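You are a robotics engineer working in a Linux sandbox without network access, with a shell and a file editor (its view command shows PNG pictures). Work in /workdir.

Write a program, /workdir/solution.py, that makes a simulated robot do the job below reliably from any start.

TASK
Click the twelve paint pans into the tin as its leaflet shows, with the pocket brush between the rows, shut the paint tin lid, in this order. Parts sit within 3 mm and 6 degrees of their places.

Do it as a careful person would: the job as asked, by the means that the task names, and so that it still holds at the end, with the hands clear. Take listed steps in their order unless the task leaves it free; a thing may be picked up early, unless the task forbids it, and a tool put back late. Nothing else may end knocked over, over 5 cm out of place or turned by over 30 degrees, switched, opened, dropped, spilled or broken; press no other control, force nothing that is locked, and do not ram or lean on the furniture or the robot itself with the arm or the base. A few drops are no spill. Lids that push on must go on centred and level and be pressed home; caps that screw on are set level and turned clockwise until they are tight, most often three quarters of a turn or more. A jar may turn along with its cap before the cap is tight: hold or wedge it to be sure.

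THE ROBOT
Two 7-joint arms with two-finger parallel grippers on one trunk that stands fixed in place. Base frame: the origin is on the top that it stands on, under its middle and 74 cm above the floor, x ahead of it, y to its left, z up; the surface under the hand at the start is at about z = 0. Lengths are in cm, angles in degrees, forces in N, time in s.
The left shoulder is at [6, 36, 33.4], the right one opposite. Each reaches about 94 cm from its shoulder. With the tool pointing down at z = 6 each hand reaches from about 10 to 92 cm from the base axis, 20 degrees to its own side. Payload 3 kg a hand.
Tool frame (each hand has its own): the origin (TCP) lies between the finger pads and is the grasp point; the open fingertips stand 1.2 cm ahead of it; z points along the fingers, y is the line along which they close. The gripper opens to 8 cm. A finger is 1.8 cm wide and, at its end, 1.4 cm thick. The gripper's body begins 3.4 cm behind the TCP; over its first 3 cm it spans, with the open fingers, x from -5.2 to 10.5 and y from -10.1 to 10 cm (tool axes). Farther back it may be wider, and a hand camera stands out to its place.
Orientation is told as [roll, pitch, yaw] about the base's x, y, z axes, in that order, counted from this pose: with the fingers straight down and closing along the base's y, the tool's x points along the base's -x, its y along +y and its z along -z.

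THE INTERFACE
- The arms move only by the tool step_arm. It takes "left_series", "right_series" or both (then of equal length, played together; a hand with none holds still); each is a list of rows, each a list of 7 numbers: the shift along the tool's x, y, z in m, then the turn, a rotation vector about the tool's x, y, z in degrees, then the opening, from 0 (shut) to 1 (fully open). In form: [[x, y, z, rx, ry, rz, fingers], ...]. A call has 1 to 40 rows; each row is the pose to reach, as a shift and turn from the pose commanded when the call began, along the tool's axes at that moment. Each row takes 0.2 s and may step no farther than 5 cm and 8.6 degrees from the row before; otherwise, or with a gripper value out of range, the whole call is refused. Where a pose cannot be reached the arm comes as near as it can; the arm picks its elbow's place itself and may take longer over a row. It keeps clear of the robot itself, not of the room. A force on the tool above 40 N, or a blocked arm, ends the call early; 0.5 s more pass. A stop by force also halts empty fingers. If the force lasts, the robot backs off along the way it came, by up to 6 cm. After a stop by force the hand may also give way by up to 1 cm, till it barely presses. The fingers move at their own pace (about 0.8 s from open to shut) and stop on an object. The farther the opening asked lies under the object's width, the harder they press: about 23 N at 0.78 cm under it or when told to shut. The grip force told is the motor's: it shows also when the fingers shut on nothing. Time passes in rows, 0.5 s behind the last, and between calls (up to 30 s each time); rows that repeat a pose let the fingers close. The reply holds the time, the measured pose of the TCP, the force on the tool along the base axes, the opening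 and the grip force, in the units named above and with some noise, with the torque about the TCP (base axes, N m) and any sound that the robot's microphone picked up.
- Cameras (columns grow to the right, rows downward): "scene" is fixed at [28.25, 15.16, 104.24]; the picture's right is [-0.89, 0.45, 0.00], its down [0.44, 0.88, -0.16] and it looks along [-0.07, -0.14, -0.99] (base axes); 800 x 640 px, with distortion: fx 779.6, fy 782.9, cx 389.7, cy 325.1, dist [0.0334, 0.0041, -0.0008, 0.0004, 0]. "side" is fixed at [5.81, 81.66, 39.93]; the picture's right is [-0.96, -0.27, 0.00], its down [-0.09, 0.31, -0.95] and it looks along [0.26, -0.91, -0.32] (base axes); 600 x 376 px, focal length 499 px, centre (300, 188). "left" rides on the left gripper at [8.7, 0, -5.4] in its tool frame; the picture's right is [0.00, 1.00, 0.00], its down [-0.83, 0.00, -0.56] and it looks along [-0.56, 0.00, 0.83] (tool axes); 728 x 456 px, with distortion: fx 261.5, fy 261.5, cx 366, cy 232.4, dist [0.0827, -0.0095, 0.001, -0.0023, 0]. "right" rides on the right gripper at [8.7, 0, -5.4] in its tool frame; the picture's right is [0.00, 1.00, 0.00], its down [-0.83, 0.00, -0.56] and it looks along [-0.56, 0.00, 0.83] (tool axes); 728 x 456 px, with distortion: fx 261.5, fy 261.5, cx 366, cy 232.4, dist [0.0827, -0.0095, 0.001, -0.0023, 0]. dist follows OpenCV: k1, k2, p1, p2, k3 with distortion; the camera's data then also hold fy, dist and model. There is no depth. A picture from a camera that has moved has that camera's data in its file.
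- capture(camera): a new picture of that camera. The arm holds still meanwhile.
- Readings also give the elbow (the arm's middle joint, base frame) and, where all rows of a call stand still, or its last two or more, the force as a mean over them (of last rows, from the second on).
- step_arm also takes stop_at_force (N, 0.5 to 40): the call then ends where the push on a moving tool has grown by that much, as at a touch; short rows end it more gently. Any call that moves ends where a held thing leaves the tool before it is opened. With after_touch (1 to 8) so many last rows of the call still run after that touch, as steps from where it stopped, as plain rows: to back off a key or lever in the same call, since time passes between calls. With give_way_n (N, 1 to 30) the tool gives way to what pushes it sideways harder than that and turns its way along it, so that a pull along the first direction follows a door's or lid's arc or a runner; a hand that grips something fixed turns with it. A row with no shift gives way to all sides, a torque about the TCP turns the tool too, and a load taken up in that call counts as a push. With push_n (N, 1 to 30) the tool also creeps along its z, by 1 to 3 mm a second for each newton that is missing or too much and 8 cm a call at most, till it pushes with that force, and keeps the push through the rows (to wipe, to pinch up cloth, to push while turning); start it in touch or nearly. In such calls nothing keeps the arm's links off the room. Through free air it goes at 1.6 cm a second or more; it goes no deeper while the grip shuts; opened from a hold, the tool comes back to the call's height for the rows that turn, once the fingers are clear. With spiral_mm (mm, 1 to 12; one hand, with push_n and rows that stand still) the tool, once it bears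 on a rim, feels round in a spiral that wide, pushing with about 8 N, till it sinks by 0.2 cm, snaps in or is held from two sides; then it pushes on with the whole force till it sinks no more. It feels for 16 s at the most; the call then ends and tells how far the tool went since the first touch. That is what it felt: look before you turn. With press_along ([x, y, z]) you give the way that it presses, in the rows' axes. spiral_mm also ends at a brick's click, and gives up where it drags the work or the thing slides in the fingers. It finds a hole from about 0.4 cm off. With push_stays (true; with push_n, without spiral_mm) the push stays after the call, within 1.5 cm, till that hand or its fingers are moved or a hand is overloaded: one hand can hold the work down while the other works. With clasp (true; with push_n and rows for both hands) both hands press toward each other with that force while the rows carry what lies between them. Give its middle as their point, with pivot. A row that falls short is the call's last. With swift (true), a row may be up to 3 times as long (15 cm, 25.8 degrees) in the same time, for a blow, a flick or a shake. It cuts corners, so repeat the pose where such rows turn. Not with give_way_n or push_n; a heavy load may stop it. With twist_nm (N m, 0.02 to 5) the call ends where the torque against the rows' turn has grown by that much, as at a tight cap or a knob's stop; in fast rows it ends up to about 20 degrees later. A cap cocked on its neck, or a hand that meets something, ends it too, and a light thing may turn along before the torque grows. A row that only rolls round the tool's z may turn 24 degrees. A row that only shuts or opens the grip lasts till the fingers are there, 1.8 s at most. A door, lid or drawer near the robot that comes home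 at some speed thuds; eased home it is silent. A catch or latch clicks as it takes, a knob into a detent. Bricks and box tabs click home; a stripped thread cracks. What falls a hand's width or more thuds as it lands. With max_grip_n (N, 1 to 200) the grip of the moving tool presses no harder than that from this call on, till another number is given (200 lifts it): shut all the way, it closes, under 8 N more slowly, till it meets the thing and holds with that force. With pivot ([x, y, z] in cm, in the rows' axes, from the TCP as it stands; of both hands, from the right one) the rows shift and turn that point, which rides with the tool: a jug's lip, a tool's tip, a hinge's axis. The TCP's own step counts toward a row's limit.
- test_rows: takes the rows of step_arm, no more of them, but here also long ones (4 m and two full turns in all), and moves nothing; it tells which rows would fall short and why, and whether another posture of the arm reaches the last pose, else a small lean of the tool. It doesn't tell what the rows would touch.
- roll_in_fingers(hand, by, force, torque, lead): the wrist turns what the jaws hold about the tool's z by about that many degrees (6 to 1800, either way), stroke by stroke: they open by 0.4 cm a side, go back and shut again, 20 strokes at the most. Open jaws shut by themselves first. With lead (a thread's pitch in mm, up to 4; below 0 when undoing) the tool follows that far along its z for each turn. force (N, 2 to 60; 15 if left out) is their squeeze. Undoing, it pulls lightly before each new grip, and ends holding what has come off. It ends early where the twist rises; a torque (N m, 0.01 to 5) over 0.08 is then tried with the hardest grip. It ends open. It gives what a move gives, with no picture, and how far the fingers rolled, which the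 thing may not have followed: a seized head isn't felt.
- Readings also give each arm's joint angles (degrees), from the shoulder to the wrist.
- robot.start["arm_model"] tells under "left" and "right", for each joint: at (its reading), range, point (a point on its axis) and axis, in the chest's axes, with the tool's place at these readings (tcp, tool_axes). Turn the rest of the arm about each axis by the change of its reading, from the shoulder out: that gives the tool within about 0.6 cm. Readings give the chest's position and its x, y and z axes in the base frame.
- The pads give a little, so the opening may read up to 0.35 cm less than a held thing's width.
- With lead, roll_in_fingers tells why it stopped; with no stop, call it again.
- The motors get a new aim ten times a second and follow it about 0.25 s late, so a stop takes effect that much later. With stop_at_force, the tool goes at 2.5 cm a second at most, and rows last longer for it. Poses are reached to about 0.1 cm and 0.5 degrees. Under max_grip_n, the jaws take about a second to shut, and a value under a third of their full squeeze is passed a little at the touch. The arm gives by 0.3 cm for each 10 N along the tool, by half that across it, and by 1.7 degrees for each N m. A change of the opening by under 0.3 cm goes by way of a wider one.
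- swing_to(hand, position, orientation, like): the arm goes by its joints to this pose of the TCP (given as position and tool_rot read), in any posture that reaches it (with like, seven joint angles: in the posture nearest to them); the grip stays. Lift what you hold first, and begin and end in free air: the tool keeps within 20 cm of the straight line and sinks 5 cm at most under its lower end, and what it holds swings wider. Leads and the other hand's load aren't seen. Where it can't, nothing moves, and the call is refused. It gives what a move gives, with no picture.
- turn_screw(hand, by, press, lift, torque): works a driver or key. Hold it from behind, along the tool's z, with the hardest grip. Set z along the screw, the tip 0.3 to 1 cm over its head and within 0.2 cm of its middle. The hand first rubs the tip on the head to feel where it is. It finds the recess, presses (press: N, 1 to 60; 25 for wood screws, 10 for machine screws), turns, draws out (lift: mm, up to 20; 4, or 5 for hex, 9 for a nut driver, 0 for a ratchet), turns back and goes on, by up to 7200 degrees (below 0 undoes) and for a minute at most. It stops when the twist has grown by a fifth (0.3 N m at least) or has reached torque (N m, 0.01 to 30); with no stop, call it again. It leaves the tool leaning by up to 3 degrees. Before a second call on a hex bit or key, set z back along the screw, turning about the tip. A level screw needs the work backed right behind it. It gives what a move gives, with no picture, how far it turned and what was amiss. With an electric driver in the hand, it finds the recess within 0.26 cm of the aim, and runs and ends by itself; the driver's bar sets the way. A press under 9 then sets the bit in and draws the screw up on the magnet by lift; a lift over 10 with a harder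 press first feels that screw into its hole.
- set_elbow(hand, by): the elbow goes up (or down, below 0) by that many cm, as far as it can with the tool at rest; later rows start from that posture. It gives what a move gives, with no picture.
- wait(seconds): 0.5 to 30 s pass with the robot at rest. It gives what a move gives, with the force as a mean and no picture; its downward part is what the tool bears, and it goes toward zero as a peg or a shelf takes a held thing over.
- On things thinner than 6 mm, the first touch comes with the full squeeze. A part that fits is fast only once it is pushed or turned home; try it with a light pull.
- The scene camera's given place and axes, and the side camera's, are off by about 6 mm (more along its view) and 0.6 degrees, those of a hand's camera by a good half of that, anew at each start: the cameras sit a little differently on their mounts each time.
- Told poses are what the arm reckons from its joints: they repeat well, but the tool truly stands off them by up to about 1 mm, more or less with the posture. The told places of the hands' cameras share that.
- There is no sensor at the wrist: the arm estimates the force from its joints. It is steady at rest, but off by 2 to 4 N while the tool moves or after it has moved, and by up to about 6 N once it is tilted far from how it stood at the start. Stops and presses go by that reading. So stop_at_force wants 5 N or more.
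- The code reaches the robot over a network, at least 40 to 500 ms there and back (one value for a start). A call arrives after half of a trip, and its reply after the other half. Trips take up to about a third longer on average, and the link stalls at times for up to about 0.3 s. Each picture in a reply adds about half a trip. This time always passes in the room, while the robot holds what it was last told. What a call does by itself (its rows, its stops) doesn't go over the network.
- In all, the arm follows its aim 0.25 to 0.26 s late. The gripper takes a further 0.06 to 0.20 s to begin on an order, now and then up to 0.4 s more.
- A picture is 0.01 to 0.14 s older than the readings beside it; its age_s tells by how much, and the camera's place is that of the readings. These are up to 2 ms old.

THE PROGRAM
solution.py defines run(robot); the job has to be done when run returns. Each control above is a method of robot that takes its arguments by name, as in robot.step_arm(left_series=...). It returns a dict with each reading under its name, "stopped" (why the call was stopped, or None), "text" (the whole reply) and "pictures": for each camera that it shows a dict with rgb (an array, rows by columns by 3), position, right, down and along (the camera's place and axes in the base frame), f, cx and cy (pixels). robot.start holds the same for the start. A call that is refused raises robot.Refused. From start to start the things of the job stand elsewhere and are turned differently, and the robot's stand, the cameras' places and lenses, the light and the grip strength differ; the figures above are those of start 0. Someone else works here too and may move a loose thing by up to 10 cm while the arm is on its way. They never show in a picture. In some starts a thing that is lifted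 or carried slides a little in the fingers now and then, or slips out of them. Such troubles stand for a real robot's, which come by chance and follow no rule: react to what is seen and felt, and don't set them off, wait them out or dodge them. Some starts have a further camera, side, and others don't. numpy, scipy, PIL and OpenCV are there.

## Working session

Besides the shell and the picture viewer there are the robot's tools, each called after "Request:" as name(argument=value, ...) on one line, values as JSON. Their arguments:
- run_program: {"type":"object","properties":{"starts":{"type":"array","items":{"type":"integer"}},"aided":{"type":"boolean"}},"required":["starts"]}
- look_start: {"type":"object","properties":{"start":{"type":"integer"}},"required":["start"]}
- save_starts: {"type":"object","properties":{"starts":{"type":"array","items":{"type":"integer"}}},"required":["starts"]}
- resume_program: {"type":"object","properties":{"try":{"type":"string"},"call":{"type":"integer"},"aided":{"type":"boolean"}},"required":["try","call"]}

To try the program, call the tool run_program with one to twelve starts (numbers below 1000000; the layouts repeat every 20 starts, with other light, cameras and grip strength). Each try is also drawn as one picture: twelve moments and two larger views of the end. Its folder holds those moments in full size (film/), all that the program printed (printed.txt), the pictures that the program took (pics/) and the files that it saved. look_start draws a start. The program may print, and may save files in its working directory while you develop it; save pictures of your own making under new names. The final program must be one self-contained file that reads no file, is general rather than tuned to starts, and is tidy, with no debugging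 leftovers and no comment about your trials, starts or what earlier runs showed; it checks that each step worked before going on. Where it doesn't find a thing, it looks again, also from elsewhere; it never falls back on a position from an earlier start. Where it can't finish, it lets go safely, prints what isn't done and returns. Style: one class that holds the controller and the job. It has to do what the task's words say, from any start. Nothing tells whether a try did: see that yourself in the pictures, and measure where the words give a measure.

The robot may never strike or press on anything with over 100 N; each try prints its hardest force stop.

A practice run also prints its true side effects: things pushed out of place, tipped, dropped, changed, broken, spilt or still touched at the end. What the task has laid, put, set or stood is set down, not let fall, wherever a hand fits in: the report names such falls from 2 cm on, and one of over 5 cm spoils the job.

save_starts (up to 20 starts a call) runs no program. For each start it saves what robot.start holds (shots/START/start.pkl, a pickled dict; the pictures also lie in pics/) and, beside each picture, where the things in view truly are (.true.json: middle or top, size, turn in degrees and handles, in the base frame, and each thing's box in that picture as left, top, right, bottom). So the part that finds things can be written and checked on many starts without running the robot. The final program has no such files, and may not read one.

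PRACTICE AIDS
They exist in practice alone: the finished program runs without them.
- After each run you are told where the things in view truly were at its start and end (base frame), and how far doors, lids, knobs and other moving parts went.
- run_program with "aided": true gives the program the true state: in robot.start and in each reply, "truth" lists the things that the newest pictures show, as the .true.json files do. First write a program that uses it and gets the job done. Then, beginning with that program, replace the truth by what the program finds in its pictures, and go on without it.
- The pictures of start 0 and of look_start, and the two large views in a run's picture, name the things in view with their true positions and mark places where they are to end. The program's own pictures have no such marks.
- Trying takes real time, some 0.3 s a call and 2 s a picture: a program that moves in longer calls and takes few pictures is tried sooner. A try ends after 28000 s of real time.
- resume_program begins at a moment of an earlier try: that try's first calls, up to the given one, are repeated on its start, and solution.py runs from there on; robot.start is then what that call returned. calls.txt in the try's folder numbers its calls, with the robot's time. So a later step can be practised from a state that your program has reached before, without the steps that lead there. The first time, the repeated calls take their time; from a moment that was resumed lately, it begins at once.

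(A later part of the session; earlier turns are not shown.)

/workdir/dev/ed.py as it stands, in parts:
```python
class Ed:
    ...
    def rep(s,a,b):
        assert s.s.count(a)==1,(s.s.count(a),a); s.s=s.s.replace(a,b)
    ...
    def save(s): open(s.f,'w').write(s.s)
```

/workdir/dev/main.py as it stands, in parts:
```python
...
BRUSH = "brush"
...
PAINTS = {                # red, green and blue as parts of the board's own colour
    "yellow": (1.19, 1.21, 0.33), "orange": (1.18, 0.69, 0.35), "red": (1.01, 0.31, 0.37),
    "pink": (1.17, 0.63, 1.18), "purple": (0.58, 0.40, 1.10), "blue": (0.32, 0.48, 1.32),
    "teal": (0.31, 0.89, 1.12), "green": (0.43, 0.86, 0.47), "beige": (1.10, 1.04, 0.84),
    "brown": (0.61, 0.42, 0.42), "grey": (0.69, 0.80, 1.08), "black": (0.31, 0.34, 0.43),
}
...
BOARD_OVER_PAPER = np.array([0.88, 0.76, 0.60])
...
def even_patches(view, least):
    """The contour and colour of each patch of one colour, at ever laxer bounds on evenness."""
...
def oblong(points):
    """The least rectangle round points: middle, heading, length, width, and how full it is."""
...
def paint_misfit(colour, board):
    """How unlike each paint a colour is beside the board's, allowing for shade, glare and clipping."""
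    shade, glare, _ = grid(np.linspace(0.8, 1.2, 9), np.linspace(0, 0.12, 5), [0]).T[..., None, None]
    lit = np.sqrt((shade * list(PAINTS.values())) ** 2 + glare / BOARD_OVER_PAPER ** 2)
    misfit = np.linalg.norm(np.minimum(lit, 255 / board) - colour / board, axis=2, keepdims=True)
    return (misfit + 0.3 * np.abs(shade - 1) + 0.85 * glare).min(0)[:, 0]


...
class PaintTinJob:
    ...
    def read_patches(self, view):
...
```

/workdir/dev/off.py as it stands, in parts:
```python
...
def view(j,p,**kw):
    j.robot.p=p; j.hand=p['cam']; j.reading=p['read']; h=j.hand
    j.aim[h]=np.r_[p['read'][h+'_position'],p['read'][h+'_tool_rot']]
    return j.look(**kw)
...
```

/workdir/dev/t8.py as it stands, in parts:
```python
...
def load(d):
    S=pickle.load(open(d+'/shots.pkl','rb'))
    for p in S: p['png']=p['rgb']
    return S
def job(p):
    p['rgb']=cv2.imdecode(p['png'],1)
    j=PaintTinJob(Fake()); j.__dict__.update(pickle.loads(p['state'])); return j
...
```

```bash
cd /workdir; sed -n 800,1170p dev/main.py
```

```text
    def inspect(self):
        """Look into the tin, and tell whether everything that was put in still sits in its place."""
        wrong = set(self.done)
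        for pose in (self.by_tin(5, 0, 13, pitch=15), self.by_tin(6, -3, 16, pitch=20),
                     self.by_tin(6, 3, 11, pitch=20)):
            if wrong and self.visit(pose, opening=8):
                view = self.look()
                self.refit_tin(view)
                wrong = {name for name in wrong if not self.shows_in_place(view, name)}
        for name in wrong:
            del self.things[name]
        self.done -= wrong
        return not wrong

    def shows_in_place(self, view, name):
        goal = self.goal(name)
        seen = fit([view], outline_of(name), self.colours[name], goal, LEVEL_SLACK, (6, 3, 2))
        if name != BRUSH:
            colour = self.colour_along(view, goal + [0, 0, PAN_HALF[2], 0, 0, 0], -1, 1)
            misfit = paint_misfit(colour, self.board_colour(view, goal[:3]))
            if misfit[list(PAINTS).index(name)] > misfit.min() + 0.07:
                return False
        off = seen.pose - goal
        return seen.agreeing > 0.55 and np.linalg.norm(off[:2]) < 0.22 and abs(off[5]) < 4

    # ----------------------------------------------------------------------------- planning

    def lid(self):
        """Points on the open lid."""
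        sheet = grid(-np.linspace(0, LID_TAB[0], 20), spaced(TIN_HALF[1], 1), (0, LID_TAB[1]))
        return place(self.by_tin(HINGE_X, 0, RIM_Z, pitch=LID_OPEN), sheet)

    def obstacles(self, but):
        """Points on the tin and its blocks, the open lid, the leaflet and all things but one."""
        rim = border(*TIN_HALF, 0.4, 0)[0] + [0, 0, RIM_Z]
        blocks = border(TIN_HALF[0] + 0.9, TIN_HALF[1] + 0.9, 0.4, 0)[0] + [0, 0, BOARD_Z + 0.5]
        clouds = [place(self.tin, rim), place(self.tin, blocks), self.lid(), self.leaflet]
        for name, pose in self.things.items():
            x, y, z = half_size(name)
            if name != but:
                clouds.append(place(pose, grid(spaced(x, 0.4), spaced(y, 0.4), [z])))
        return np.vstack(clouds)

    @staticmethod
    def clear(obstacles, pose, opening, load=None):
        """Whether the hand, with the box of a load under its fingers, keeps off the obstacles."""
        gap = opening / 2
        boxes = [((-7, -7, 14), (7, 7, 27)),                                          # wrist
                 ((-11.5, -4, 3.2), (0, 4, 14)),                                      # camera
                 ((-5.0, -10.5, 3.0), (5.6, 10.5, 14)),                               # body
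                 ((-2.2, -gap - 3.5, 1.0), (2.2, gap + 3.5, 3.4)),                    # knuckles
                 ((-1.05, -gap - 1.6, -FINGERTIP - 0.02), (1.05, gap + 1.6, 1.0))]    # fingers
        if load is not None:
            boxes.append(((-load[0], -load[1], -load[2]), (load[0], load[1], 0)))
        points = local(pose, obstacles)
        return not any(((points > low) & (points < high)).all(1).any() for low, high in boxes)

    def grips(self, name, pose, quarters, pitches=(0,), skews=(0,), heights=(0.22, 0.7, 0.92)):
        """Ways to take a thing, with the fingertips at the given heights over its underside.

        The hand is turned against the thing by quarter turns and by a skew, which the closing
        fingers take out.
        """
        half = half_size(name)
        shifts, heights = ((0, 1.6, -1.6), (0.3,)) if name == BRUSH else ((0,), heights)
        for hand, quarter, pitch, skew, shift, height in product(
                SIDES, quarters, pitches, skews, shifts, heights):
            tilt, slant = np.radians(np.abs([pitch, skew]))
            z = height - half[2] + FINGERTIP * np.cos(tilt) + 0.9 * np.sin(tilt)
            heading = np.r_[pose[:3], 0, 0, pose[5]]
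            grip = np.r_[place(heading, [shift, 0, z]), 0, pitch, pose[5] + 90 * quarter + skew]
            hard = max(strain(hand, grip), strain(hand, backed(grip, STANDOFF)))
            if hard > 6:
                continue
            span, length = 2 * half[1 - quarter % 2], 2 * half[quarter % 2]
            kind = name, hand, round(grip[5] / 20) % 18, pitch, shift
            cost = (3 * hard + 14 * (height - heights[0]) + abs(pitch) / 15 + abs(skew) / 10 + abs(shift)
                    + 2 * (hand != self.hand) + 2.5 * self.failures[kind])
            for room, extra in ((2.0, 0), (1.2, 1)) if name in OVERTURNED else ((1.2, 0), (0.6, 3)):
                yield SimpleNamespace(
                    name=name, hand=hand, kind=kind, thing=pose, grip=grip.copy(), turn=-90 * quarter,
                    span=span, opening=span * np.cos(slant) + length * np.sin(slant) + room,
                    drop=None, roll=0, final=False, cost=cost + extra)

    def direct_plans(self, name, pose):
        """Plans that take a thing from a pose straight to its place, or roll an overturned pan on.

        A pan is rolled by its ends from face to face, always the same way, till its paint is up.
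        """
        if name in OVERTURNED:
            for quarters, (start, end) in (((-1, 3), PITCH_RANGE), ((1, -3), PITCH_RANGE[::-1])):
                for plan in self.grips(name, pose, quarters, [start], heights=[0.22]):
                    plan.roll, plan.cost = end - start, plan.cost - abs(start) / 15
                    yield plan
            return
        goal = self.goal(name)
        for plan in self.grips(name, pose, (-2, 0, 2, -4, 4)):
            plan.drop = at_height(goal, SEATED_Z + FINGERTIP + 0.1)
            if name == BRUSH:    # the hand comes in short of the lid
                plan.drop = self.by_tin(-1, 0, plan.drop[2])
                plan.drop[5] = wrapped(goal[5] - plan.turn)
            plan.final = True
            plan.cost += 3 * strain(plan.hand, plan.drop) + abs(plan.drop[5] - plan.grip[5]) / 200
            yield plan

    def shifting_plans(self, name):
        """Plans that first move a thing to a better spot, for one that is hard to get at."""
        quarters = (-2, 0, 2) if name == BRUSH else range(-3, 4)
        skews = (0,) if name == BRUSH else (0, -25, 25)
        pitches = (0, -15, 20, 35, *PITCH_RANGE)
        return self.grips(name, self.things[name], quarters, pitches, skews, (0.22, 0.7))

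    def free_spots(self, name):
        """Poses on the board where a thing has room: if possible those with an easy next step."""
        obstacles = self.obstacles(but=name)
        half = half_size(name)
        spots = [self.by_tin(x, y, BOARD_Z + half[2], yaw=yaw) for x, y, yaw in
                 product((6, 3, 0, -3), (-26, -22, -18, -14, 14, 18, 22, 26), range(-150, 181, 30))]
        roomy = [spot for spot in spots
                 if not (np.abs(local(spot, obstacles)) < half + [1.2, 2.5, 1.5]).all(1).any()]
        return [spot for spot in roomy if any(
            plan.cost < 2.9 and self.clear(obstacles, plan.grip, plan.opening)
            for plan in self.direct_plans(name, spot))] or roomy

    def drops(self, plan, spots, obstacles):
        """The hand's poses for leaving a thing at one of the spots, the easiest first."""
        options = []
        for spot in spots:
            shift, turn = spot[:3] - plan.thing[:3], wrapped(spot[5] - plan.turn - plan.grip[5])
            drop = plan.grip + [*shift, 0, plan.roll, turn]
            if plan.roll or np.linalg.norm(shift) > 3 or abs(wrapped(spot[5] - plan.thing[5])) > 20:
                options.append((3 * strain(plan.hand, drop) + np.linalg.norm(shift) / 8 + abs(turn) / 60, drop))
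        options.sort(key=lambda option: option[0])
        return (drop for _, drop in options if self.clear(obstacles, drop, plan.opening))

    def routes(self, plan, drop, obstacles):
        """Free ways from a plan's grip to above a drop, the lowest first."""
        half = half_size(plan.name)
        under = plan.grip[2] - plan.thing[2] + half[2]
        overhang = np.linalg.norm((plan.grip - plan.thing)[:2])
        load = (half[0] + overhang + 0.4, max(half[1], plan.span / 2) + 0.4, under + 0.2)
        x, y, _ = local(self.tin, plan.grip[:3])
        middle = (y + local(self.tin, drop[:3])[1]) / 2
        for extra in (0, 2, 5, 9):
            z = max(SEATED_Z + 0.8 + under, plan.grip[2] + 0.8) + extra
            start, end = at_height(plan.grip, z), at_height(drop, z)
            ways = [[start, end]]
            for turns, via_x, via_y in product(([end], [start], [start, end]), (x, 0, -3), (y, middle)):
                corner = place(self.tin, [via_x, via_y, z])
                ways.append([start, *(np.r_[corner, turned[3:]] for turned in turns), end])
            limit = max(strain(plan.hand, start), strain(plan.hand, end)) + 1
            for way in ways:
                if all(strain(plan.hand, pose) < limit and self.clear(obstacles, pose, plan.span, load)
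                       for pose in along(start, way, 1.5, 8)):
                    yield way
                    break

    def choose(self, pending):
        """The best plan for any pending thing that keeps clear of the others and is in reach."""
        obstacles = {name: self.obstacles(but=name) for name in pending}
        spots = cache(self.free_spots)
        direct = [plan for name in pending for plan in self.direct_plans(name, self.things[name])]
        refused = set()
        for plans in ((plan for plan in direct if plan.cost < 6.5),
                      (plan for name in pending for plan in self.shifting_plans(name)),
                      (plan for plan in direct if plan.cost >= 6.5)):
            for plan in sorted(plans, key=lambda plan: plan.cost):
                around, key = obstacles[plan.name], (plan.kind, round(plan.grip[5] / 100))
                if key in refused or not all(self.clear(around, backed(plan.grip, by), plan.opening)
                                             for by in (0, 2, 4, 7, STANDOFF)):
                    continue
                drops = [plan.drop] if plan.drop is not None else self.drops(plan, spots(plan.name), around)
                for drop in islice(drops, 2):
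                    for way in islice(self.routes(plan, drop, around), 2):
                        self.use(plan.hand)
                        if self.reaches(*self.way_to(backed(plan.grip, STANDOFF)), plan.grip, *way, drop):
                            plan.drop, plan.way = drop, way
                            return plan
                        refused.add(key)
        return None

    # ----------------------------------------------------------------------------- handling

    def home_in(self, plan):
        """Come down over a thing, looking twice, and shift the plan's grip to where it truly is."""
        name, views = plan.name, []
        far, near = backed(plan.grip, STANDOFF), backed(plan.grip, 4)
        del self.things[name]
        for way in (self.way_to(far), [near]):
            if not self.move(*way, way[-1], opening=min(plan.opening + 2, 8)):
                self.park()
                return False
            views.append(self.look())
            self.scan(views[-1], overturned=name in OVERTURNED and name not in self.things)
            if name not in self.things or np.linalg.norm((self.things[name] - plan.thing)[:2]) > 1.2:
                return False
        thing = self.measure(views, name)
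        if thing.agreeing < 0.6:
            del self.things[name]
            return False
        pose = self.things[name] = thing.pose
        turn = wrapped(pose[5] - plan.thing[5], 360 if name == BRUSH else 180)
        plan.grip = plan.grip + [*(pose - plan.thing)[:3], 0, 0, turn]
        plan.thing = pose
        return abs(turn) < 10 and self.clear(self.obstacles(but=name), plan.grip, plan.opening - 0.2)

    def take(self, plan):
        """Grip a thing, and note how it sits in the fingers."""
        self.move(backed(plan.grip, 2), opening=plan.opening)
        self.move(plan.grip, step=0.4, stop_at_force=8)
        del self.things[plan.name]
        if self.pose()[2] < plan.grip[2] + (0.15 if plan.final else 0.4):
            self.set_fingers(0)
            if abs(self.width() + 0.1 - plan.span) < 0.3:
                seat = local(self.pose(), plan.thing[:3]) * [1, 0, 1]
                self.held = SimpleNamespace(name=plan.name, span=plan.span, seat=seat, turn=plan.turn)
                return True
            self.set_fingers(plan.opening)
        self.move(backed(self.aim[self.hand], 4))
        return False

    def still_held(self):
        """Whether the thing is still between the fingers. If it is not, the hand rises."""
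        if self.held and abs(self.width() + 0.1 - self.held.span) > 0.4:
            if self.width() > 0.3:
                self.set_down()
            self.held, self.last_at = None, self.pose()[:3]
            self.rise(3)
        return self.held is not None

    def carry(self, plan):
        plan.way[0] = at_height(plan.grip, plan.way[0][2])
        arrived = self.move(*plan.way, plan.way[-1], step=2.5)
        if self.still_held() and not arrived:
            self.set_down()
        return self.held is not None

    def set_down(self):
        """Lower what is held till it stands, and let go."""
        if self.held is None:
            return
        held, self.held = self.held, None
        self.touch(self.support(self.pose()) + FINGERTIP, 6, step=0.3)
        pose = self.pose()
        self.set_fingers(held.span + 0.8)
        self.move(backed(self.aim[self.hand], 4))
        self.last_at = place(pose, held.seat)
        heading = wrapped(pose[5] + held.turn)
        if held.name in OVERTURNED:
            self.roll_axis = heading
        else:
            self.things[held.name] = np.r_[self.last_at, 0, 0, heading]

    def put_in(self, plan):
        """Line the held thing up with its place by sight, let it in, and press a pan home."""
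        name, held = plan.name, self.held
        view = self.look(mask_fingers=False)
        tool = self.pose()
        expected = np.r_[place(tool, held.seat), 0, 0, tool[5] + held.turn]
        seen = fit([view], outline_of(name), self.colours[name], expected, [0.4, 0.4, 0.01, 0, 0, 1], (9, 4, 2))
        self.hide_fingers(view)
        self.things[name] = seen.pose
        self.refit_tin(view)
        del self.things[name]
        # Only the sideways offset is used: a shift along x looks just like a slide downward.
        self.sideways[self.hand].append(np.clip(local(tool, seen.pose[:3])[1], -0.15, 0.15))
        seat = held.seat + [0, np.median(self.sideways[self.hand]), 0]
        self.seen = (seen, seat, expected)

        goal = self.goal(name)
        drop = plan.drop.copy()
        drop[5] += wrapped(goal[5] - held.turn - drop[5], 180)
        drop[:2] += goal[:2] - place(drop, seat)[:2]
        self.move(at_height(drop, tool[2]))
        self.sounds.clear()
        self.touch(drop[2], 6, step=0.3)
        for _ in range(2):
            error = (drop - self.pose()) * [1, 1, 0, 0, 0, 0]
            if np.linalg.norm(error) > 0.04:
                self.move(self.aim[self.hand] + error)
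        if not self.still_held():
            return
        self.held, self.last_at = None, goal[:3]
        self.set_fingers(held.span + 0.7)
        self.rise(0.8)
        if name == BRUSH:
            self.rise(3)
        else:
            self.set_fingers(0)
            self.press(name)

    def press(self, name, lined_up=False):
        """Press the pan under the shut fingers. It is in if it snaps, or if it lies true and low."""
        self.touch(SEATED_Z + FINGERTIP - 0.25, 10)
        low = self.pose()[2] - FINGERTIP < SEATED_Z + 0.08
        self.rise(1.5)
        if any("snap" in sound for sound in self.sounds) or (lined_up and low):
            self.accept(name)

    def accept(self, name):
        self.done.add(name)
        self.things[name] = self.goal(name)

    def nudge(self, name):
        """Slide a thing that lies almost in its place the rest of the way with the fingertips."""
        self.nudges[name] += 1
        shift, turn = self.offset(name)
        lined_up = shift < 0.15 and turn < 3
        pose, goal = self.things.pop(name), self.goal(name)
        top = pose[2] + half_size(name)[2] + FINGERTIP
        if not self.visit(np.r_[pose[:2], top + 0.8, 0, 0, self.tin[5]], opening=0):
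            raise RuntimeError(f"the {name} is out of reach")
        self.sounds.clear()
        self.touch(SEATED_Z + FINGERTIP - 0.35, 5, step=0.1)
        if name == BRUSH and lined_up and self.pose()[2] - FINGERTIP < SEATED_Z + 0.08:
            self.accept(name)
        else:
            end = np.r_[goal[:2], self.pose()[2] - 0.15, 0, 0, self.tin[5]]
            self.move(at_height(self.aim[self.hand], end[2]), end, step=0.1)
            if name != BRUSH:
                circle = np.radians(np.arange(0, 720, 45))
                self.move(*(end + [0.2 * np.cos(a), 0.2 * np.sin(a), 0, 0, 0, 0] for a in circle), end)
                self.press(name, lined_up)
        self.rise(2)

    def shut_lid(self):
        """Tip the lid over between the fingers, ease it down, and press it shut."""
        for _ in range(3):
            self.lower_lid()
            shut = SHUT_LID_Z + FINGERTIP
            if not self.visit(self.by_tin(-4, 0, shut + 2), opening=0):
                break
            self.touch(shut - 0.35, 12)
            height = self.pose()[2]
            self.rise(3)
            if abs(height - shut) < 0.15:
                self.lid_shut = True
                return
            if height > shut:
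                raise RuntimeError("something keeps the lid from shutting")
        raise RuntimeError("the lid did not come down")

    def lower_lid(self):
        """One finger pushes the lid's tab from behind, then the other lets it slide down."""
        angles = np.r_[LID_OPEN + 3:60:-4, 60:4:-2.5]
        cosine, sine = np.cos(np.radians(angles)), np.sin(np.radians(angles))
        tab_x = HINGE_X - LID_TAB[0] * cosine + LID_TAB[1] * sine
        tab_z = RIM_Z + LID_TAB[0] * sine + LID_TAB[1] * cosine
        openings = np.interp(angles, (30, 55), (8.0, 3.4))
        # The front finger draws up along the tab as it goes, so that it cannot wedge the lid.
        depth = np.interp(angles, (5, 60, 100), (0.2, 2.2, 1.4))
        lead = np.interp(angles, (55, 75, 90), (0.0, 2.6, 2.6))
        xs = np.minimum.accumulate(tab_x - lead + openings / 2)
        zs = np.maximum(tab_z - depth, SHUT_LID_Z + 0.5) + FINGERTIP
        hands = sorted(SIDES, key=lambda hand: max(
            strain(hand, self.by_tin(xs[-1], 0, z, yaw=-90 * SIDES[hand])) for z in (zs[-1], TRAVEL_Z)))
        for hand in hands:
            self.use(hand)
            arc = [self.by_tin(x, 0, z, yaw=-90 * SIDES[hand]) for x, z in zip(xs, zs)]
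            above = at_height(arc[0], TRAVEL_Z + 1)
            if self.reaches(*self.way_to(above), *arc[::4], arc[-1]):
                self.travel(above, opening=openings[0])
                if not self.touch(arc[0][2], 8, step=0.5):
                    self.play(arc, list(openings), stop_at_force=12)
                self.move(at_height(self.aim[self.hand], TRAVEL_Z))
                return
        raise RuntimeError("the lid is out of reach")


def run(robot):
    PaintTinJob(robot).run()
```

```bash
cd /workdir; cat dev/log.py dev/drop.py dev/ed.py dev/res.py dev/t8.py dev/t14.py dev/t18.py; ls runs
```

```text
# ---------------------------------------------------------------- development logging
import pickle, time, traceback
np.set_printoptions(precision=2, suppress=True, linewidth=200)
J = PaintTinJob
def _wrap(name, after):
    old = getattr(J, name)
    def new(self, *a, **k):
        r = old(self, *a, **k)
        try: after(self, r, *a, **k)
        except Exception: traceback.print_exc()
        return r
    setattr(J, name, new)
class _Spy:
    def __init__(s, robot): s.r = robot; s.n = 0; s.truth = {}; s.shots = []; s.job = None
    def __getattr__(s, k):
        v = getattr(s.r, k)
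        if k in ('start', 'Refused'): return v
        def call(**kw):
            r = v(**kw); s.n += 1
            for t in r.get('truth') or []: s.truth[t['name']] = t
            if VERBOSE and k == 'step_arm': print(' #%d' % s.n, s.job.hand[0], r[s.job.hand + '_position'], r[s.job.hand + '_force'], r[s.job.hand + '_grip_width'], bool(r['stopped']))
            if k == 'capture':
                j = s.job; p = dict(r['pictures'][kw['camera']]); p['cam'] = kw['camera']; p['n'] = s.n
                p['read'] = {a: b for a, b in j.reading.items() if a not in ('pictures', 'arm_model')}; p['truth'] = r.get('truth')
                p['state'] = pickle.dumps({a: b for a, b in vars(j).items() if a not in ('robot', 'reading')})
                p['by'] = [f.name for f in traceback.extract_stack() if f.name in ('find_tin', 'calibrate', 'read_leaflet', 'search', 'home_in', 'put_in', 'inspect', 'nudge', 'shut_lid')][-1:]
                if p['by'] == ['put_in']: s.held_truth = {t['name']: t for t in r.get('truth') or []}
                if KEEP: s.shots.append(p)
            elif k == 'test_rows':
                if 'every row' not in r['text'] and VERBOSE: print(' #%d no reach' % s.n, s.job.hand, r['text'][:110].replace('\n', '|'))
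            elif k == 'step_arm':
                extra = [l for l in r['text'].split('\n') if not l.startswith(('stopped in row', 'left_', 'right_', 't:', 'chest', 'left joints', 'right joints', 'stops so', 'head pan', 'heard: snap'))]
                if r['stopped'] and 'as much as was asked' not in r['text']: extra.append(r['stopped'])
                if extra: print(' #%d' % s.n, s.job.hand[0], r[s.job.hand + '_position'], '|'.join(extra)[:150])
            return r
        return call
def _true(j, name):
    if name in OVERTURNED: return [(n[:4], t['centre'], t['yaw'], t['tilt']) for n, t in j.robot.truth.items() if 'pan' in n and t['tilt'] > 10]
    t = j.robot.truth.get('pocket brush' if name == BRUSH else name + ' paint pan')
    return t and np.r_[t['centre'], t['yaw'], t['tilt']]
def _cal(j, r): VERBOSE and print('#%d cal' % j.robot.n, j.hand, 'level %.2f' % j.level[j.hand], j.mount[j.hand], j.tin[[0, 1, 5]])
def _choose(j, p, pending):
    if p is None: return pending and print("#%d no plan" % j.robot.n, pending)
    if VERBOSE or p.cost > 8 or p.way[0][2] > 8 or p.name in OVERTURNED: print('#%d plan' % j.robot.n, p.name, p.hand, 'final' if p.final else 'shift', 'cost %.1f' % p.cost, p.grip.round(0), '->', p.drop.round(0), 'ways', len(p.way), 'z %.1f' % p.way[0][2])
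def _home(j, ok, p):
    t = _true(j, p.name)
    if not ok: print('#%d home_in failed' % j.robot.n, p.name, p.thing, j.things.get(p.name), t)
def _take(j, ok, p):
    if not ok: print('#%d take failed' % j.robot.n, p.name, j.pose(), j.width())
def _carry(j, ok, p):
    if not ok: print('#%d carry failed' % j.robot.n, p.name, j.pose(), j.width())
def _put(j, r, p):
    seen, seat, exp = j.seen
    t = j.robot.held_truth.get('pocket brush' if p.name == BRUSH else p.name + ' paint pan')
    t = t and np.r_[t['centre'], t['yaw'], t['tilt']]
    odd = p.name != BRUSH and (p.name not in j.done or np.abs((seen.pose - exp)[:2]).max() > 0.12 or (t is not None and (abs(t[2] - exp[2]) > 0.12 or t[4] > 2)))
    if odd or VERBOSE: print('#%d put' % j.robot.n, p.name, p.hand[0], 'OK' if p.name in j.done else '--', 'seen-exp', (seen.pose - exp)[[0, 1, 5]], 'ag %.2f' % seen.agreeing, '' if t is None else ('true-exp', t[:3] - exp[:3], 'yaw %.0f tilt %.0f' % (wrapped(t[3] - exp[5], 90), t[4])))
def _nudge(j, r, name): print('#%d nudge' % j.robot.n, name, j.nudges.get(name), 'OK' if name in j.done else '--', _true(j, name))
def _insp(j, ok): ok or print('#%d inspect' % j.robot.n, ok, [n for n in j.slots if n not in j.done])
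def _lid(j, r): print('brush', _true(j, BRUSH))
_wrap('shut_lid', _lid)
for _n, _f in (('calibrate', _cal), ('choose', _choose), ('home_in', _home), ('take', _take), ('carry', _carry), ('put_in', _put), ('nudge', _nudge), ('inspect', _insp)): _wrap(_n, _f)
VERBOSE = False
KEEP = True
def run(robot):
    spy = _Spy(robot); job = spy.job = J(spy)
    try: job.run()
    finally:
        print('calls', spy.n, 't', job.reading['t'])
        if KEEP:
            for p in spy.shots: p['rgb'] = cv2.imencode('.png', p['rgb'])[1]
            pickle.dump(spy.shots, open('shots.pkl', 'wb'))
_carry0 = J.carry
_rng = np.random.default_rng(); _dropped = set()
def _slip(self, plan):
    if len(_dropped) >= 9 or any(n in self.things for n in OVERTURNED) or not plan.final or _rng.random() > (0.15 + 0.06 * len(self.done)): return _carry0(self, plan)
    _dropped.add(self.robot.n)
    plan.way[0] = at_height(plan.grip, plan.way[0][2])
    poses = along(self.aim[self.hand], plan.way, 2.5, 8)
    near = [i for i, p in enumerate(poses) if abs(local(self.tin, p[:3])[1]) < 7] or [len(poses) - 1]
    k = _rng.choice(near) if _rng.random() < 0.8 else _rng.integers(1, len(poses))
    k = max(k - 1, 1)
    self.play(poses[:k + 3], [0 if i < k else plan.span + 0.8 for i in range(len(poses[:k + 3]))])
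    self.rise(1.5); self.set_fingers(0)
    print('#%d DROP' % self.robot.n, plan.name, local(self.tin, self.pose()[:3]))
    self.still_held()
    return False
J.carry = _slip
_search0 = J.search
def _srch(self, names):
    missing = [n for n in names if n not in self.things]; n0 = self.robot.n
    try: return _search0(self, names)
    finally:
        if 0 < len(missing) < 3 and self.robot.n > n0:
            for n in missing:
                t = _true(self, n); p = self.things.get(n)
                print('  #%d-%d search' % (n0, self.robot.n), n, 'true', t is not None and np.r_[local(self.tin, t[:3]), t[3:]].round(1), 'seen', p is not None and np.r_[local(self.tin, p[:3]), p[3:]].round(1), *[(o[4:], *local(self.tin, self.things[o][:3]).round(1).tolist()) for o in OVERTURNED if o in self.things])
J.search = _srch
class Ed:
    def __init__(s,f='dev/main.py'): s.f=f; s.s=open(f).read()
    def rep(s,a,b):
        assert s.s.count(a)==1,(s.s.count(a),a); s.s=s.s.replace(a,b)
    def cut(s,a,b,new):
        assert s.s.count(a)==1,(s.s.count(a),a); i=s.s.index(a); k=s.s.index(b,i); s.s=s.s[:i]+new+s.s[k:]
    def save(s): open(s.f,'w').write(s.s)
"""usage: res.py rundir n extra.py  -> solution.py that resumes at the first picture call >= n; prints the call"""
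import sys,pickle,base64
S=pickle.load(open(sys.argv[1]+'/shots.pkl','rb'))
p=next(p for p in S if p['n']>=int(sys.argv[2]))
rd={k:v for k,v in p['read'].items() if k!='truth'}
blob=base64.b64encode(pickle.dumps((p['state'],rd,p['n']))).decode()
extra=open(sys.argv[3]).read() if len(sys.argv)>3 else ''
open('solution.py','w').write(open('dev/main.py').read()+open('dev/log.py').read()+f'''
import base64
def body(job): J.get_ready = lambda self: None; job.run()
def run(robot):
    state, rd, n = pickle.loads(base64.b64decode("{blob}"))
    spy = _Spy(robot); spy.n = n; spy.start = rd; job = spy.job = J(spy); job.__dict__.update(pickle.loads(state))
    try: body(job)
    finally:
        print('calls', spy.n, 't', job.reading['t'])
        for p in spy.shots: p['rgb'] = cv2.imencode('.png', p['rgb'])[1]
        pickle.dump(spy.shots, open('shots.pkl', 'wb'))
'''+extra)
print('resume at call',p['n'],p['by'])
from off import *
import sys
def load(d):
    S=pickle.load(open(d+'/shots.pkl','rb'))
    for p in S: p['png']=p['rgb']
    return S
def job(p):
    p['rgb']=cv2.imdecode(p['png'],1)
    j=PaintTinJob(Fake()); j.__dict__.update(pickle.loads(p['state'])); return j
def tr(p,name):
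    for t in p['truth'] or []:
        if t['name']==('pocket brush' if name=='brush' else name+' paint pan'): return t
if __name__=='__main__':
  for d in sys.argv[1:]:
    S=load(d); print(d)
    for i,p in enumerate(S):
        if p['by']!=['put_in']: continue
        j=job(p); v=view(j,p,mask_fingers=False); h=j.held; name=h.name
        tool=j.pose(); exp=np.r_[place(tool,h.seat),0,0,tool[5]+h.turn]
        # same thing's true-minus-estimate at pick
        q=S[i-1]; jq=job(q); vq=view(jq,q); q0=S[i-2]; j0=job(q0); v0=view(j0,q0)
        jq.scan(vq); m=jq.measure(name,[v0,vq],jq.things[name],jq.colours[name])
        o=outline_of(name); c=jq.colours[name]
        ags=[fit([v0,vq],o,c,np.r_[m.pose[:2],BOARD_Z+half_size(name)[2]+dz,0,0,m.pose[5]],[.6,.6,.01,0,0,10],(7,3,2)).agreeing for dz in (0,-.3,-.6)]
        l=fit([v0,vq],o,c,jq.things[name],[.6,.6,.6,0 if name=='brush' else 5,5,10],(6,3,2))
        t=tr(p,name)
        seen=fit([v],o,j.colours[name],exp,[0.4,0.4,0.01,0,0,1],(9,4,2))
        print('%6s %s'%(name,j.hand[0]),'flat',np.array(ags),'loose %.2f z %.2f'%(l.agreeing,l.pose[2]),'| seat',h.seat[[0,2]],'true-exp',np.array(t['centre'])-exp[:3] if t else None,t and t['tilt'],'seen',(seen.pose-exp)[:2],'%.2f'%seen.agreeing)
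from t8 import *
def why(j,v,c0):
    for contour, colour in even_patches(v, 40):
        z, middle, heading, length, width, fill = j.footprint(v, contour, 2 * PAN_HALF[2])
        if np.linalg.norm(middle-c0[:2])>0.8 or length<1.5: continue
        pose = np.r_[middle, z - PAN_HALF[2], 0, 0, heading]
        misfit = paint_misfit(colour / j.board_colour(v, pose[:3]))
        pan = j.measure_pan([v], pose, colour)
        edge, out = PAINT_OUTLINE
        rim = sample(v.rgb, project(v, place(pan.pose, edge[0] + 0.05 * out))[None])[0]
        print('  ',np.array([length,width,fill,misfit.min(),pan.agreeing,np.mean(rim[:, 2] > colour.min() + 12)]),list(PAINTS)[misfit.argmin()],pan.pose)
if __name__=='__main__':
  for d,n,c0 in (('028_start26',167,[27.7,0.4,2]),('028_start28',393,[27.7,-9.6,2]),('028_start28',433,[27,-17.9,2])):
    S=load('../runs/'+d); p=next(p for p in S if p['n']>=n); j=job(p); v=view(j,p); print(d,p['n']); why(j,v,np.array(c0))
from t17 import *
W=0.76/BOARD_OVER_PAPER
def mis(c,b,P,ks,kv,sh,ve,mode):
    S,V=[a.ravel()[:,None,None] for a in np.meshgrid(sh,ve)]
    pred=S*P+V*W if mode==0 else np.sqrt(np.maximum((S*P)**2+V*W**2,0))
    pred=np.minimum(pred,255/b)
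    return (np.linalg.norm(pred-c/b,axis=2)+ks*np.abs(S[...,0]-1)+kv*np.abs(V[...,0])).min(0)
ok=(C.max(1)<250); P2=np.array([np.median((C/B)[ok&(L==k)],0) for k in range(12)]).round(2); print(P2.tolist())
for name,a in (('clip',(P2,.3,0,np.arange(.8,1.21,.05),[0],0)),('veil',(P2,.3,.7,np.arange(.8,1.21,.05),np.arange(-.05,.21,.05),0)),
   ('veil2',(P2,.3,.7,np.arange(.8,1.21,.05),np.arange(-.05,.21,.025),1)),('veil2b',(P2,.3,.4,np.arange(.8,1.21,.05),np.arange(-.05,.21,.025),1)),('veil2c',(P2,.3,.5,np.arange(.8,1.21,.05),np.arange(0,.21,.05),1))):
    m=rep(name,np.array([mis(c,b,*a) for c,b in zip(C,B)]))
for i in np.argsort(m)[:14]: print(R[i][:3],R[i][5],C[i].round(),B[i].round(),C[i]/B[i],round(m[i],2))
002_start0
003_start0
004_start0
005_start0
006_start0
007_start0
008_start0
009_start0
010_start0
011_start0
012_start0
013_start0
014_start16
014_start2
014_start3
014_start9
015_start1
016_start11
016_start13
016_start16
016_start2
017_start19
017_start22
017_start23
017_start24
017_start25
017_start26
018_start24
019_start25
020_start1
021_start25
022_start22
022_start24
022_start25
022_start27
022_start28
022_start29
022_start30
022_start32
023_start30
024_start30
025_start30
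026_start30
027_start23
027_start26
027_start28
027_start30
028_start23
028_start26
028_start28
028_start30
```

```bash
cd /workdir/dev; cat off.py; cat > t19.py <<'E'
from t8 import *
import glob
P=[]
for d in sorted(glob.glob('../runs/*')):
    try: S=load(d)
    except Exception: continue
    for p in S:
        if p.get('by')==['read_leaflet']: p['d']=d; P.append(p)
print(len(P))
pickle.dump(P,open('/tmp/leaf.pkl','wb'))
ims=[]
for p in P[-8:-4]:
    j=job(p); v=view(j,p); im=p['rgb'].copy()
    paper = np.percentile(v.rgb[v.hidden == 0], 95, axis=0); middles=[]
    for contour, colour in even_patches(v, 300):
        middle, _, length, width, fill = oblong(contour)
        if fill > 0.8 and length < 2.2 * width and colour.min() < 0.75 * paper.min() and all(np.linalg.norm(middle - other) > 10 for other in middles):
            middles.append(middle); cv2.circle(im,tuple(int(x) for x in middle),3,(255,0,255),-1)
            m=paint_misfit(colour, paper * BOARD_OVER_PAPER)
            print(p['d'][-12:],middle.round(),round(length),round(width),colour,list(PAINTS)[m.argmin()],np.sort(m)[:2].round(2))
    ims.append(im)
from PIL import Image
Image.fromarray(np.vstack([np.hstack(ims[:2]),np.hstack(ims[2:])])).save('/tmp/a.png')
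E
python t19.py
```

```text
import sys,pickle,time,numpy as np,cv2; sys.path.insert(0,'dev')
import main; from main import *
np.set_printoptions(precision=2,suppress=True,linewidth=190)
class Fake:
    class Refused(Exception): pass
    def __init__(s): s.start=pickle.load(open('/workdir/shots/0/start.pkl','rb'))
    def capture(s,camera): return {'pictures':{camera:s.p}}
def view(j,p,**kw):
    j.robot.p=p; j.hand=p['cam']; j.reading=p['read']; h=j.hand
    j.aim[h]=np.r_[p['read'][h+'_position'],p['read'][h+'_tool_rot']]
    return j.look(**kw)
def truth_of(T,name):
    t=T['pocket brush' if name=='brush' else name+' paint pan']; return np.r_[t['centre'],t['yaw']+90]
27
/027_start23 [256. 176.] 59 40 [50. 46. 44.] black [0.07 0.32]
/027_start23 [302. 177.] 59 40 [132. 128. 129.] grey [0.06 0.33]
/027_start23 [348. 178.] 55 37 [113.  59.  41.] brown [0.09 0.25]
/027_start23 [392. 178.] 55 36 [217. 168. 100.] beige [0.05 0.34]
/027_start23 [437. 177.] 55 37 [ 73. 138.  45.] green [0.12 0.45]
/027_start23 [482. 177.] 56 37 [ 42. 142. 134.] teal [0.12 0.45]
/027_start23 [262. 255.] 50 35 [ 62.  84. 185.] blue [0.09 0.45]
/027_start23 [306. 255.] 48 35 [127.  68. 155.] purple [0.08 0.31]
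/027_start23 [348. 255.] 48 34 [248. 121. 169.] pink [0.07 0.48]
/027_start23 [390. 255.] 48 33 [227.  55.  49.] red [0.03 0.33]
/027_start23 [433. 255.] 49 34 [243. 125.  46.] orange [0.05 0.38]
/027_start23 [476. 255.] 48 35 [239. 206.  34.] yellow [0.08 0.46]
/027_start26 [316.  36.] 145 69 [191. 157. 116.] beige [0.26 0.3 ]
/027_start26 [291. 177.] 57 38 [44. 39. 36.] black [0.1  0.34]
/027_start26 [335. 178.] 57 38 [119. 113. 111.] grey [0.08 0.32]
/027_start26 [380. 178.] 55 36 [103.  52.  35.] brown [0.09 0.23]
/027_start26 [424. 178.] 55 36 [201. 151.  85.] beige [0.07 0.33]
/027_start26 [469. 178.] 57 37 [ 64. 119.  37.] green [0.14 0.44]
/027_start26 [515. 178.] 58 38 [ 36. 120. 109.] teal [0.14 0.45]
/027_start26 [294. 254.] 48 33 [ 56.  75. 163.] blue [0.12 0.48]
/027_start26 [336. 254.] 48 33 [116.  61. 138.] purple [0.11 0.28]
/027_start26 [378. 255.] 48 33 [246. 107. 151.] pink [0.1  0.53]
/027_start26 [420. 256.] 47 33 [208.  47.  40.] red [0.02 0.33]
/027_start26 [464. 256.] 48 35 [236. 110.  33.] orange [0.06 0.39]
/027_start26 [507. 257.] 50 35 [234.  191.5  20. ] yellow [0.16 0.55]
/027_start28 [639. 126.] 180 109 [133. 128. 120.] grey [0.09 0.3 ]
/027_start28 [256. 173.] 58 39 [55. 50. 49.] black [0.07 0.31]
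/027_start28 [302. 174.] 58 39 [145. 140. 143.] grey [0.04 0.33]
/027_start28 [346. 174.] 55 36 [125.  65.  46.] brown [0.08 0.26]
/027_start28 [480. 174.] 57 37 [ 47. 154. 146.] teal [0.1  0.45]
/027_start28 [390. 175.] 54 35 [237. 183. 109.] beige [0.03 0.29]
/027_start28 [435. 175.] 55 36 [ 81. 151.  50.] green [0.11 0.46]
/027_start28 [261. 251.] 49 35 [ 65.  88. 197.] blue [0.09 0.45]
/027_start28 [304. 251.] 48 34 [139.  75. 173.] purple [0.1  0.31]
/027_start28 [346. 252.] 49 33 [255. 131. 187.] pink [0.06 0.46]
/027_start28 [389. 252.] 48 32 [251.  61.  56.] red [0.04 0.34]
/027_start28 [431. 252.] 48 34 [255. 141.  53.] orange [0.04 0.36]
/027_start28 [474. 252.] 49 34 [255. 231.  32.] yellow [0.1  0.52]
/027_start28 [320.  38.] 137 74 [231. 196. 157.] beige [0.28 0.33]
/027_start28 [415.  15.] 30 18 [234. 200. 160.] beige [0.29 0.34]
/027_start28 [409.  58.] 35 16 [223. 190. 150.] beige [0.27 0.32]
/027_start30 [318.  38.] 150 74 [194. 160. 118.] beige [0.26 0.32]
/027_start30 [266. 178.] 60 40 [43. 38. 35.] black [0.1  0.34]
/027_start30 [312. 180.] 57 39 [116. 111. 106.] grey [0.06 0.33]
/027_start30 [358. 180.] 56 37 [101.  51.  33.] brown [0.1  0.24]
/027_start30 [401. 181.] 55 36 [196. 148.  82.] beige [0.06 0.33]
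/027_start30 [445. 181.] 55 36 [ 64. 120.  36.] green [0.14 0.44]
/027_start30 [489. 181.] 56 36 [ 36. 122. 110.] teal [0.13 0.45]
/027_start30 [270. 256.] 49 36 [ 52.  70. 151.] blue [0.09 0.43]
/027_start30 [314. 256.] 49 34 [110.  57. 128.] purple [0.09 0.3 ]
/027_start30 [356. 257.] 48 33 [232. 103. 141.] pink [0.09 0.51]
/027_start30 [398. 257.] 48 33 [201.  45.  38.] red [0.03 0.34]
/027_start30 [440. 258.] 49 33 [223. 105.  30.] orange [0.08 0.4 ]
/027_start30 [482. 258.] 49 33 [214. 175.  16.] yellow [0.19 0.5 ]
```

View /tmp/a.png

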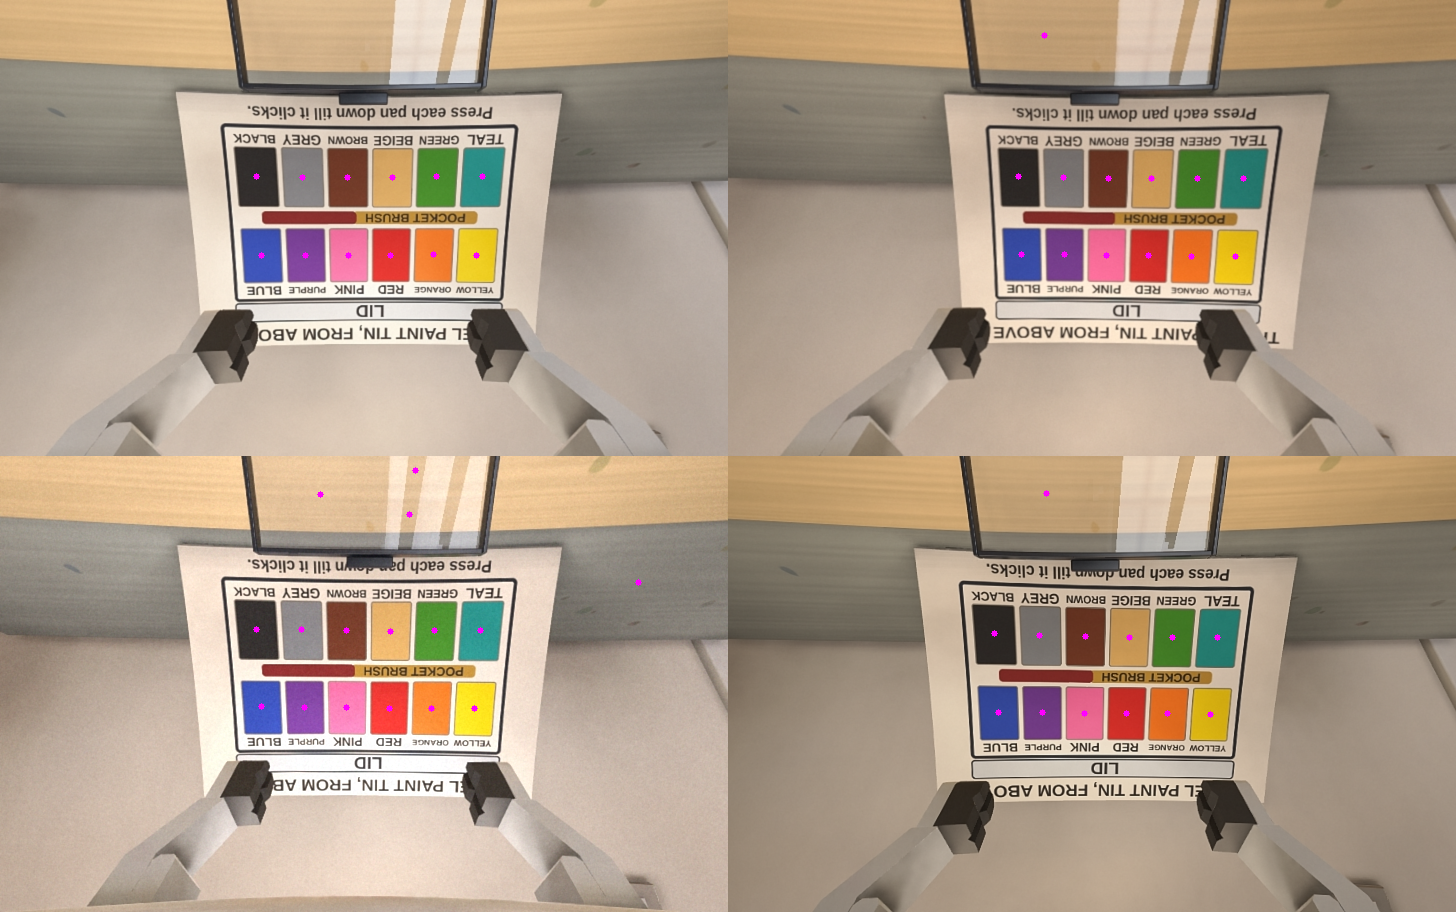

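```bash
cd /workdir; python - <<'E'
import sys; sys.path.insert(0,'dev')
from ed import Ed
e=Ed()
e.rep('''        middles, misfits = [], []
''','''        middles, areas, misfits = [], [], []
''')
e.rep('''                middles.append(middle)
                misfits.append(paint_misfit(colour, paper * BOARD_OVER_PAPER))
        if len(middles) < len(PAINTS):
            return False
        patches = np.array(middles)[linear_sum_assignment(np.array(misfits).T)[1]]
''','''                middles.append(middle)
                areas.append(length * width)
                misfits.append(paint_misfit(colour, paper * BOARD_OVER_PAPER))
        if len(middles) < len(PAINTS):
            return False
        odd_size = np.abs(np.log(areas / np.median(areas)))
        patches = np.array(middles)[linear_sum_assignment(np.transpose(misfits) + odd_size)[1]]
''')
e.save()
E
cd dev; cat > t20.py <<'E'
from t8 import *
import main
P=pickle.load(open('/tmp/leaf.pkl','rb'))
lsa=main.linear_sum_assignment
def spy(C):
    r,c=lsa(C); base=C[r,c].sum(); g=[]
    for i in range(12):
        D=C.copy(); D[i,c[i]]=9; a,b=lsa(D); g.append(D[a,b].sum()-base)
    print(C.shape[1],'gap %.2f'%min(g),end=' '); return r,c
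main.linear_sum_assignment=spy
for p in P:
    j=job(p); v=view(j,p); ok=j.read_patches(v)
    print(p['d'][-12:],ok,[n[:2] for n in sorted(PAINTS,key=lambda n:(-j.slots[n][0],-j.slots[n][1]))]==[n[:2] for n in PAINTS],j.slots[BRUSH][5])
E
python t20.py
```

```text
13 gap 0.43 s/015_start1 True True 90
13 gap 0.41 /016_start11 True True 90
14 gap 0.40 /016_start13 True True 90
12 gap 0.41 /016_start16 True True 90
14 gap 0.40 s/016_start2 True True 90
13 gap 0.38 /017_start19 True True 90
12 gap 0.42 /017_start22 True True 90
12 gap 0.41 /017_start23 True True 90
14 gap 0.41 /017_start24 True True 90
13 gap 0.40 /017_start25 True True 90
13 gap 0.38 /017_start26 True True 90
12 gap 0.42 /022_start22 True True 90
13 gap 0.40 /022_start24 True True 90
13 gap 0.40 /022_start25 True True 90
13 gap 0.41 /022_start27 True True 90
15 gap 0.43 /022_start28 True True 90
13 gap 0.43 /022_start29 True True 90
13 gap 0.38 /022_start30 True True 90
12 gap 0.38 /022_start32 True True 90
12 gap 0.41 /027_start23 True True 90
13 gap 0.38 /027_start26 True True 90
16 gap 0.43 /027_start28 True True 90
13 gap 0.38 /027_start30 True True 90
12 gap 0.41 /028_start23 True True 90
13 gap 0.38 /028_start26 True True 90
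15 gap 0.43 /028_start28 True True 90
13 gap 0.38 /028_start30 True True 90
```

```bash
cd /workdir; python - <<'E'
import sys; sys.path.insert(0,'dev')
from ed import Ed
e=Ed()
e.rep('''        self.seen = (seen, seat, expected)
''','')
e.save()
e=Ed('dev/log.py')
e.rep('''    seen, seat, exp = j.seen
''','''    seen, exp = _seen
''')
e.rep('''def _true(j, name):''','''_seen = [None, None]; _fit0 = fit
def fit(views, outline, colour, pose, *a, **k):
    r = _fit0(views, outline, colour, pose, *a, **k)
    if traceback.extract_stack(limit=2)[0].name == 'put_in': _seen[:] = r, pose
    return r
def _true(j, name):''')
e.save()
E
cp dev/main.py solution.py; python -m pyflakes solution.py 2>&1 | head; awk 'length>110' solution.py | wc -l
```

```text
python3.13: No module named pyflakes
2
```

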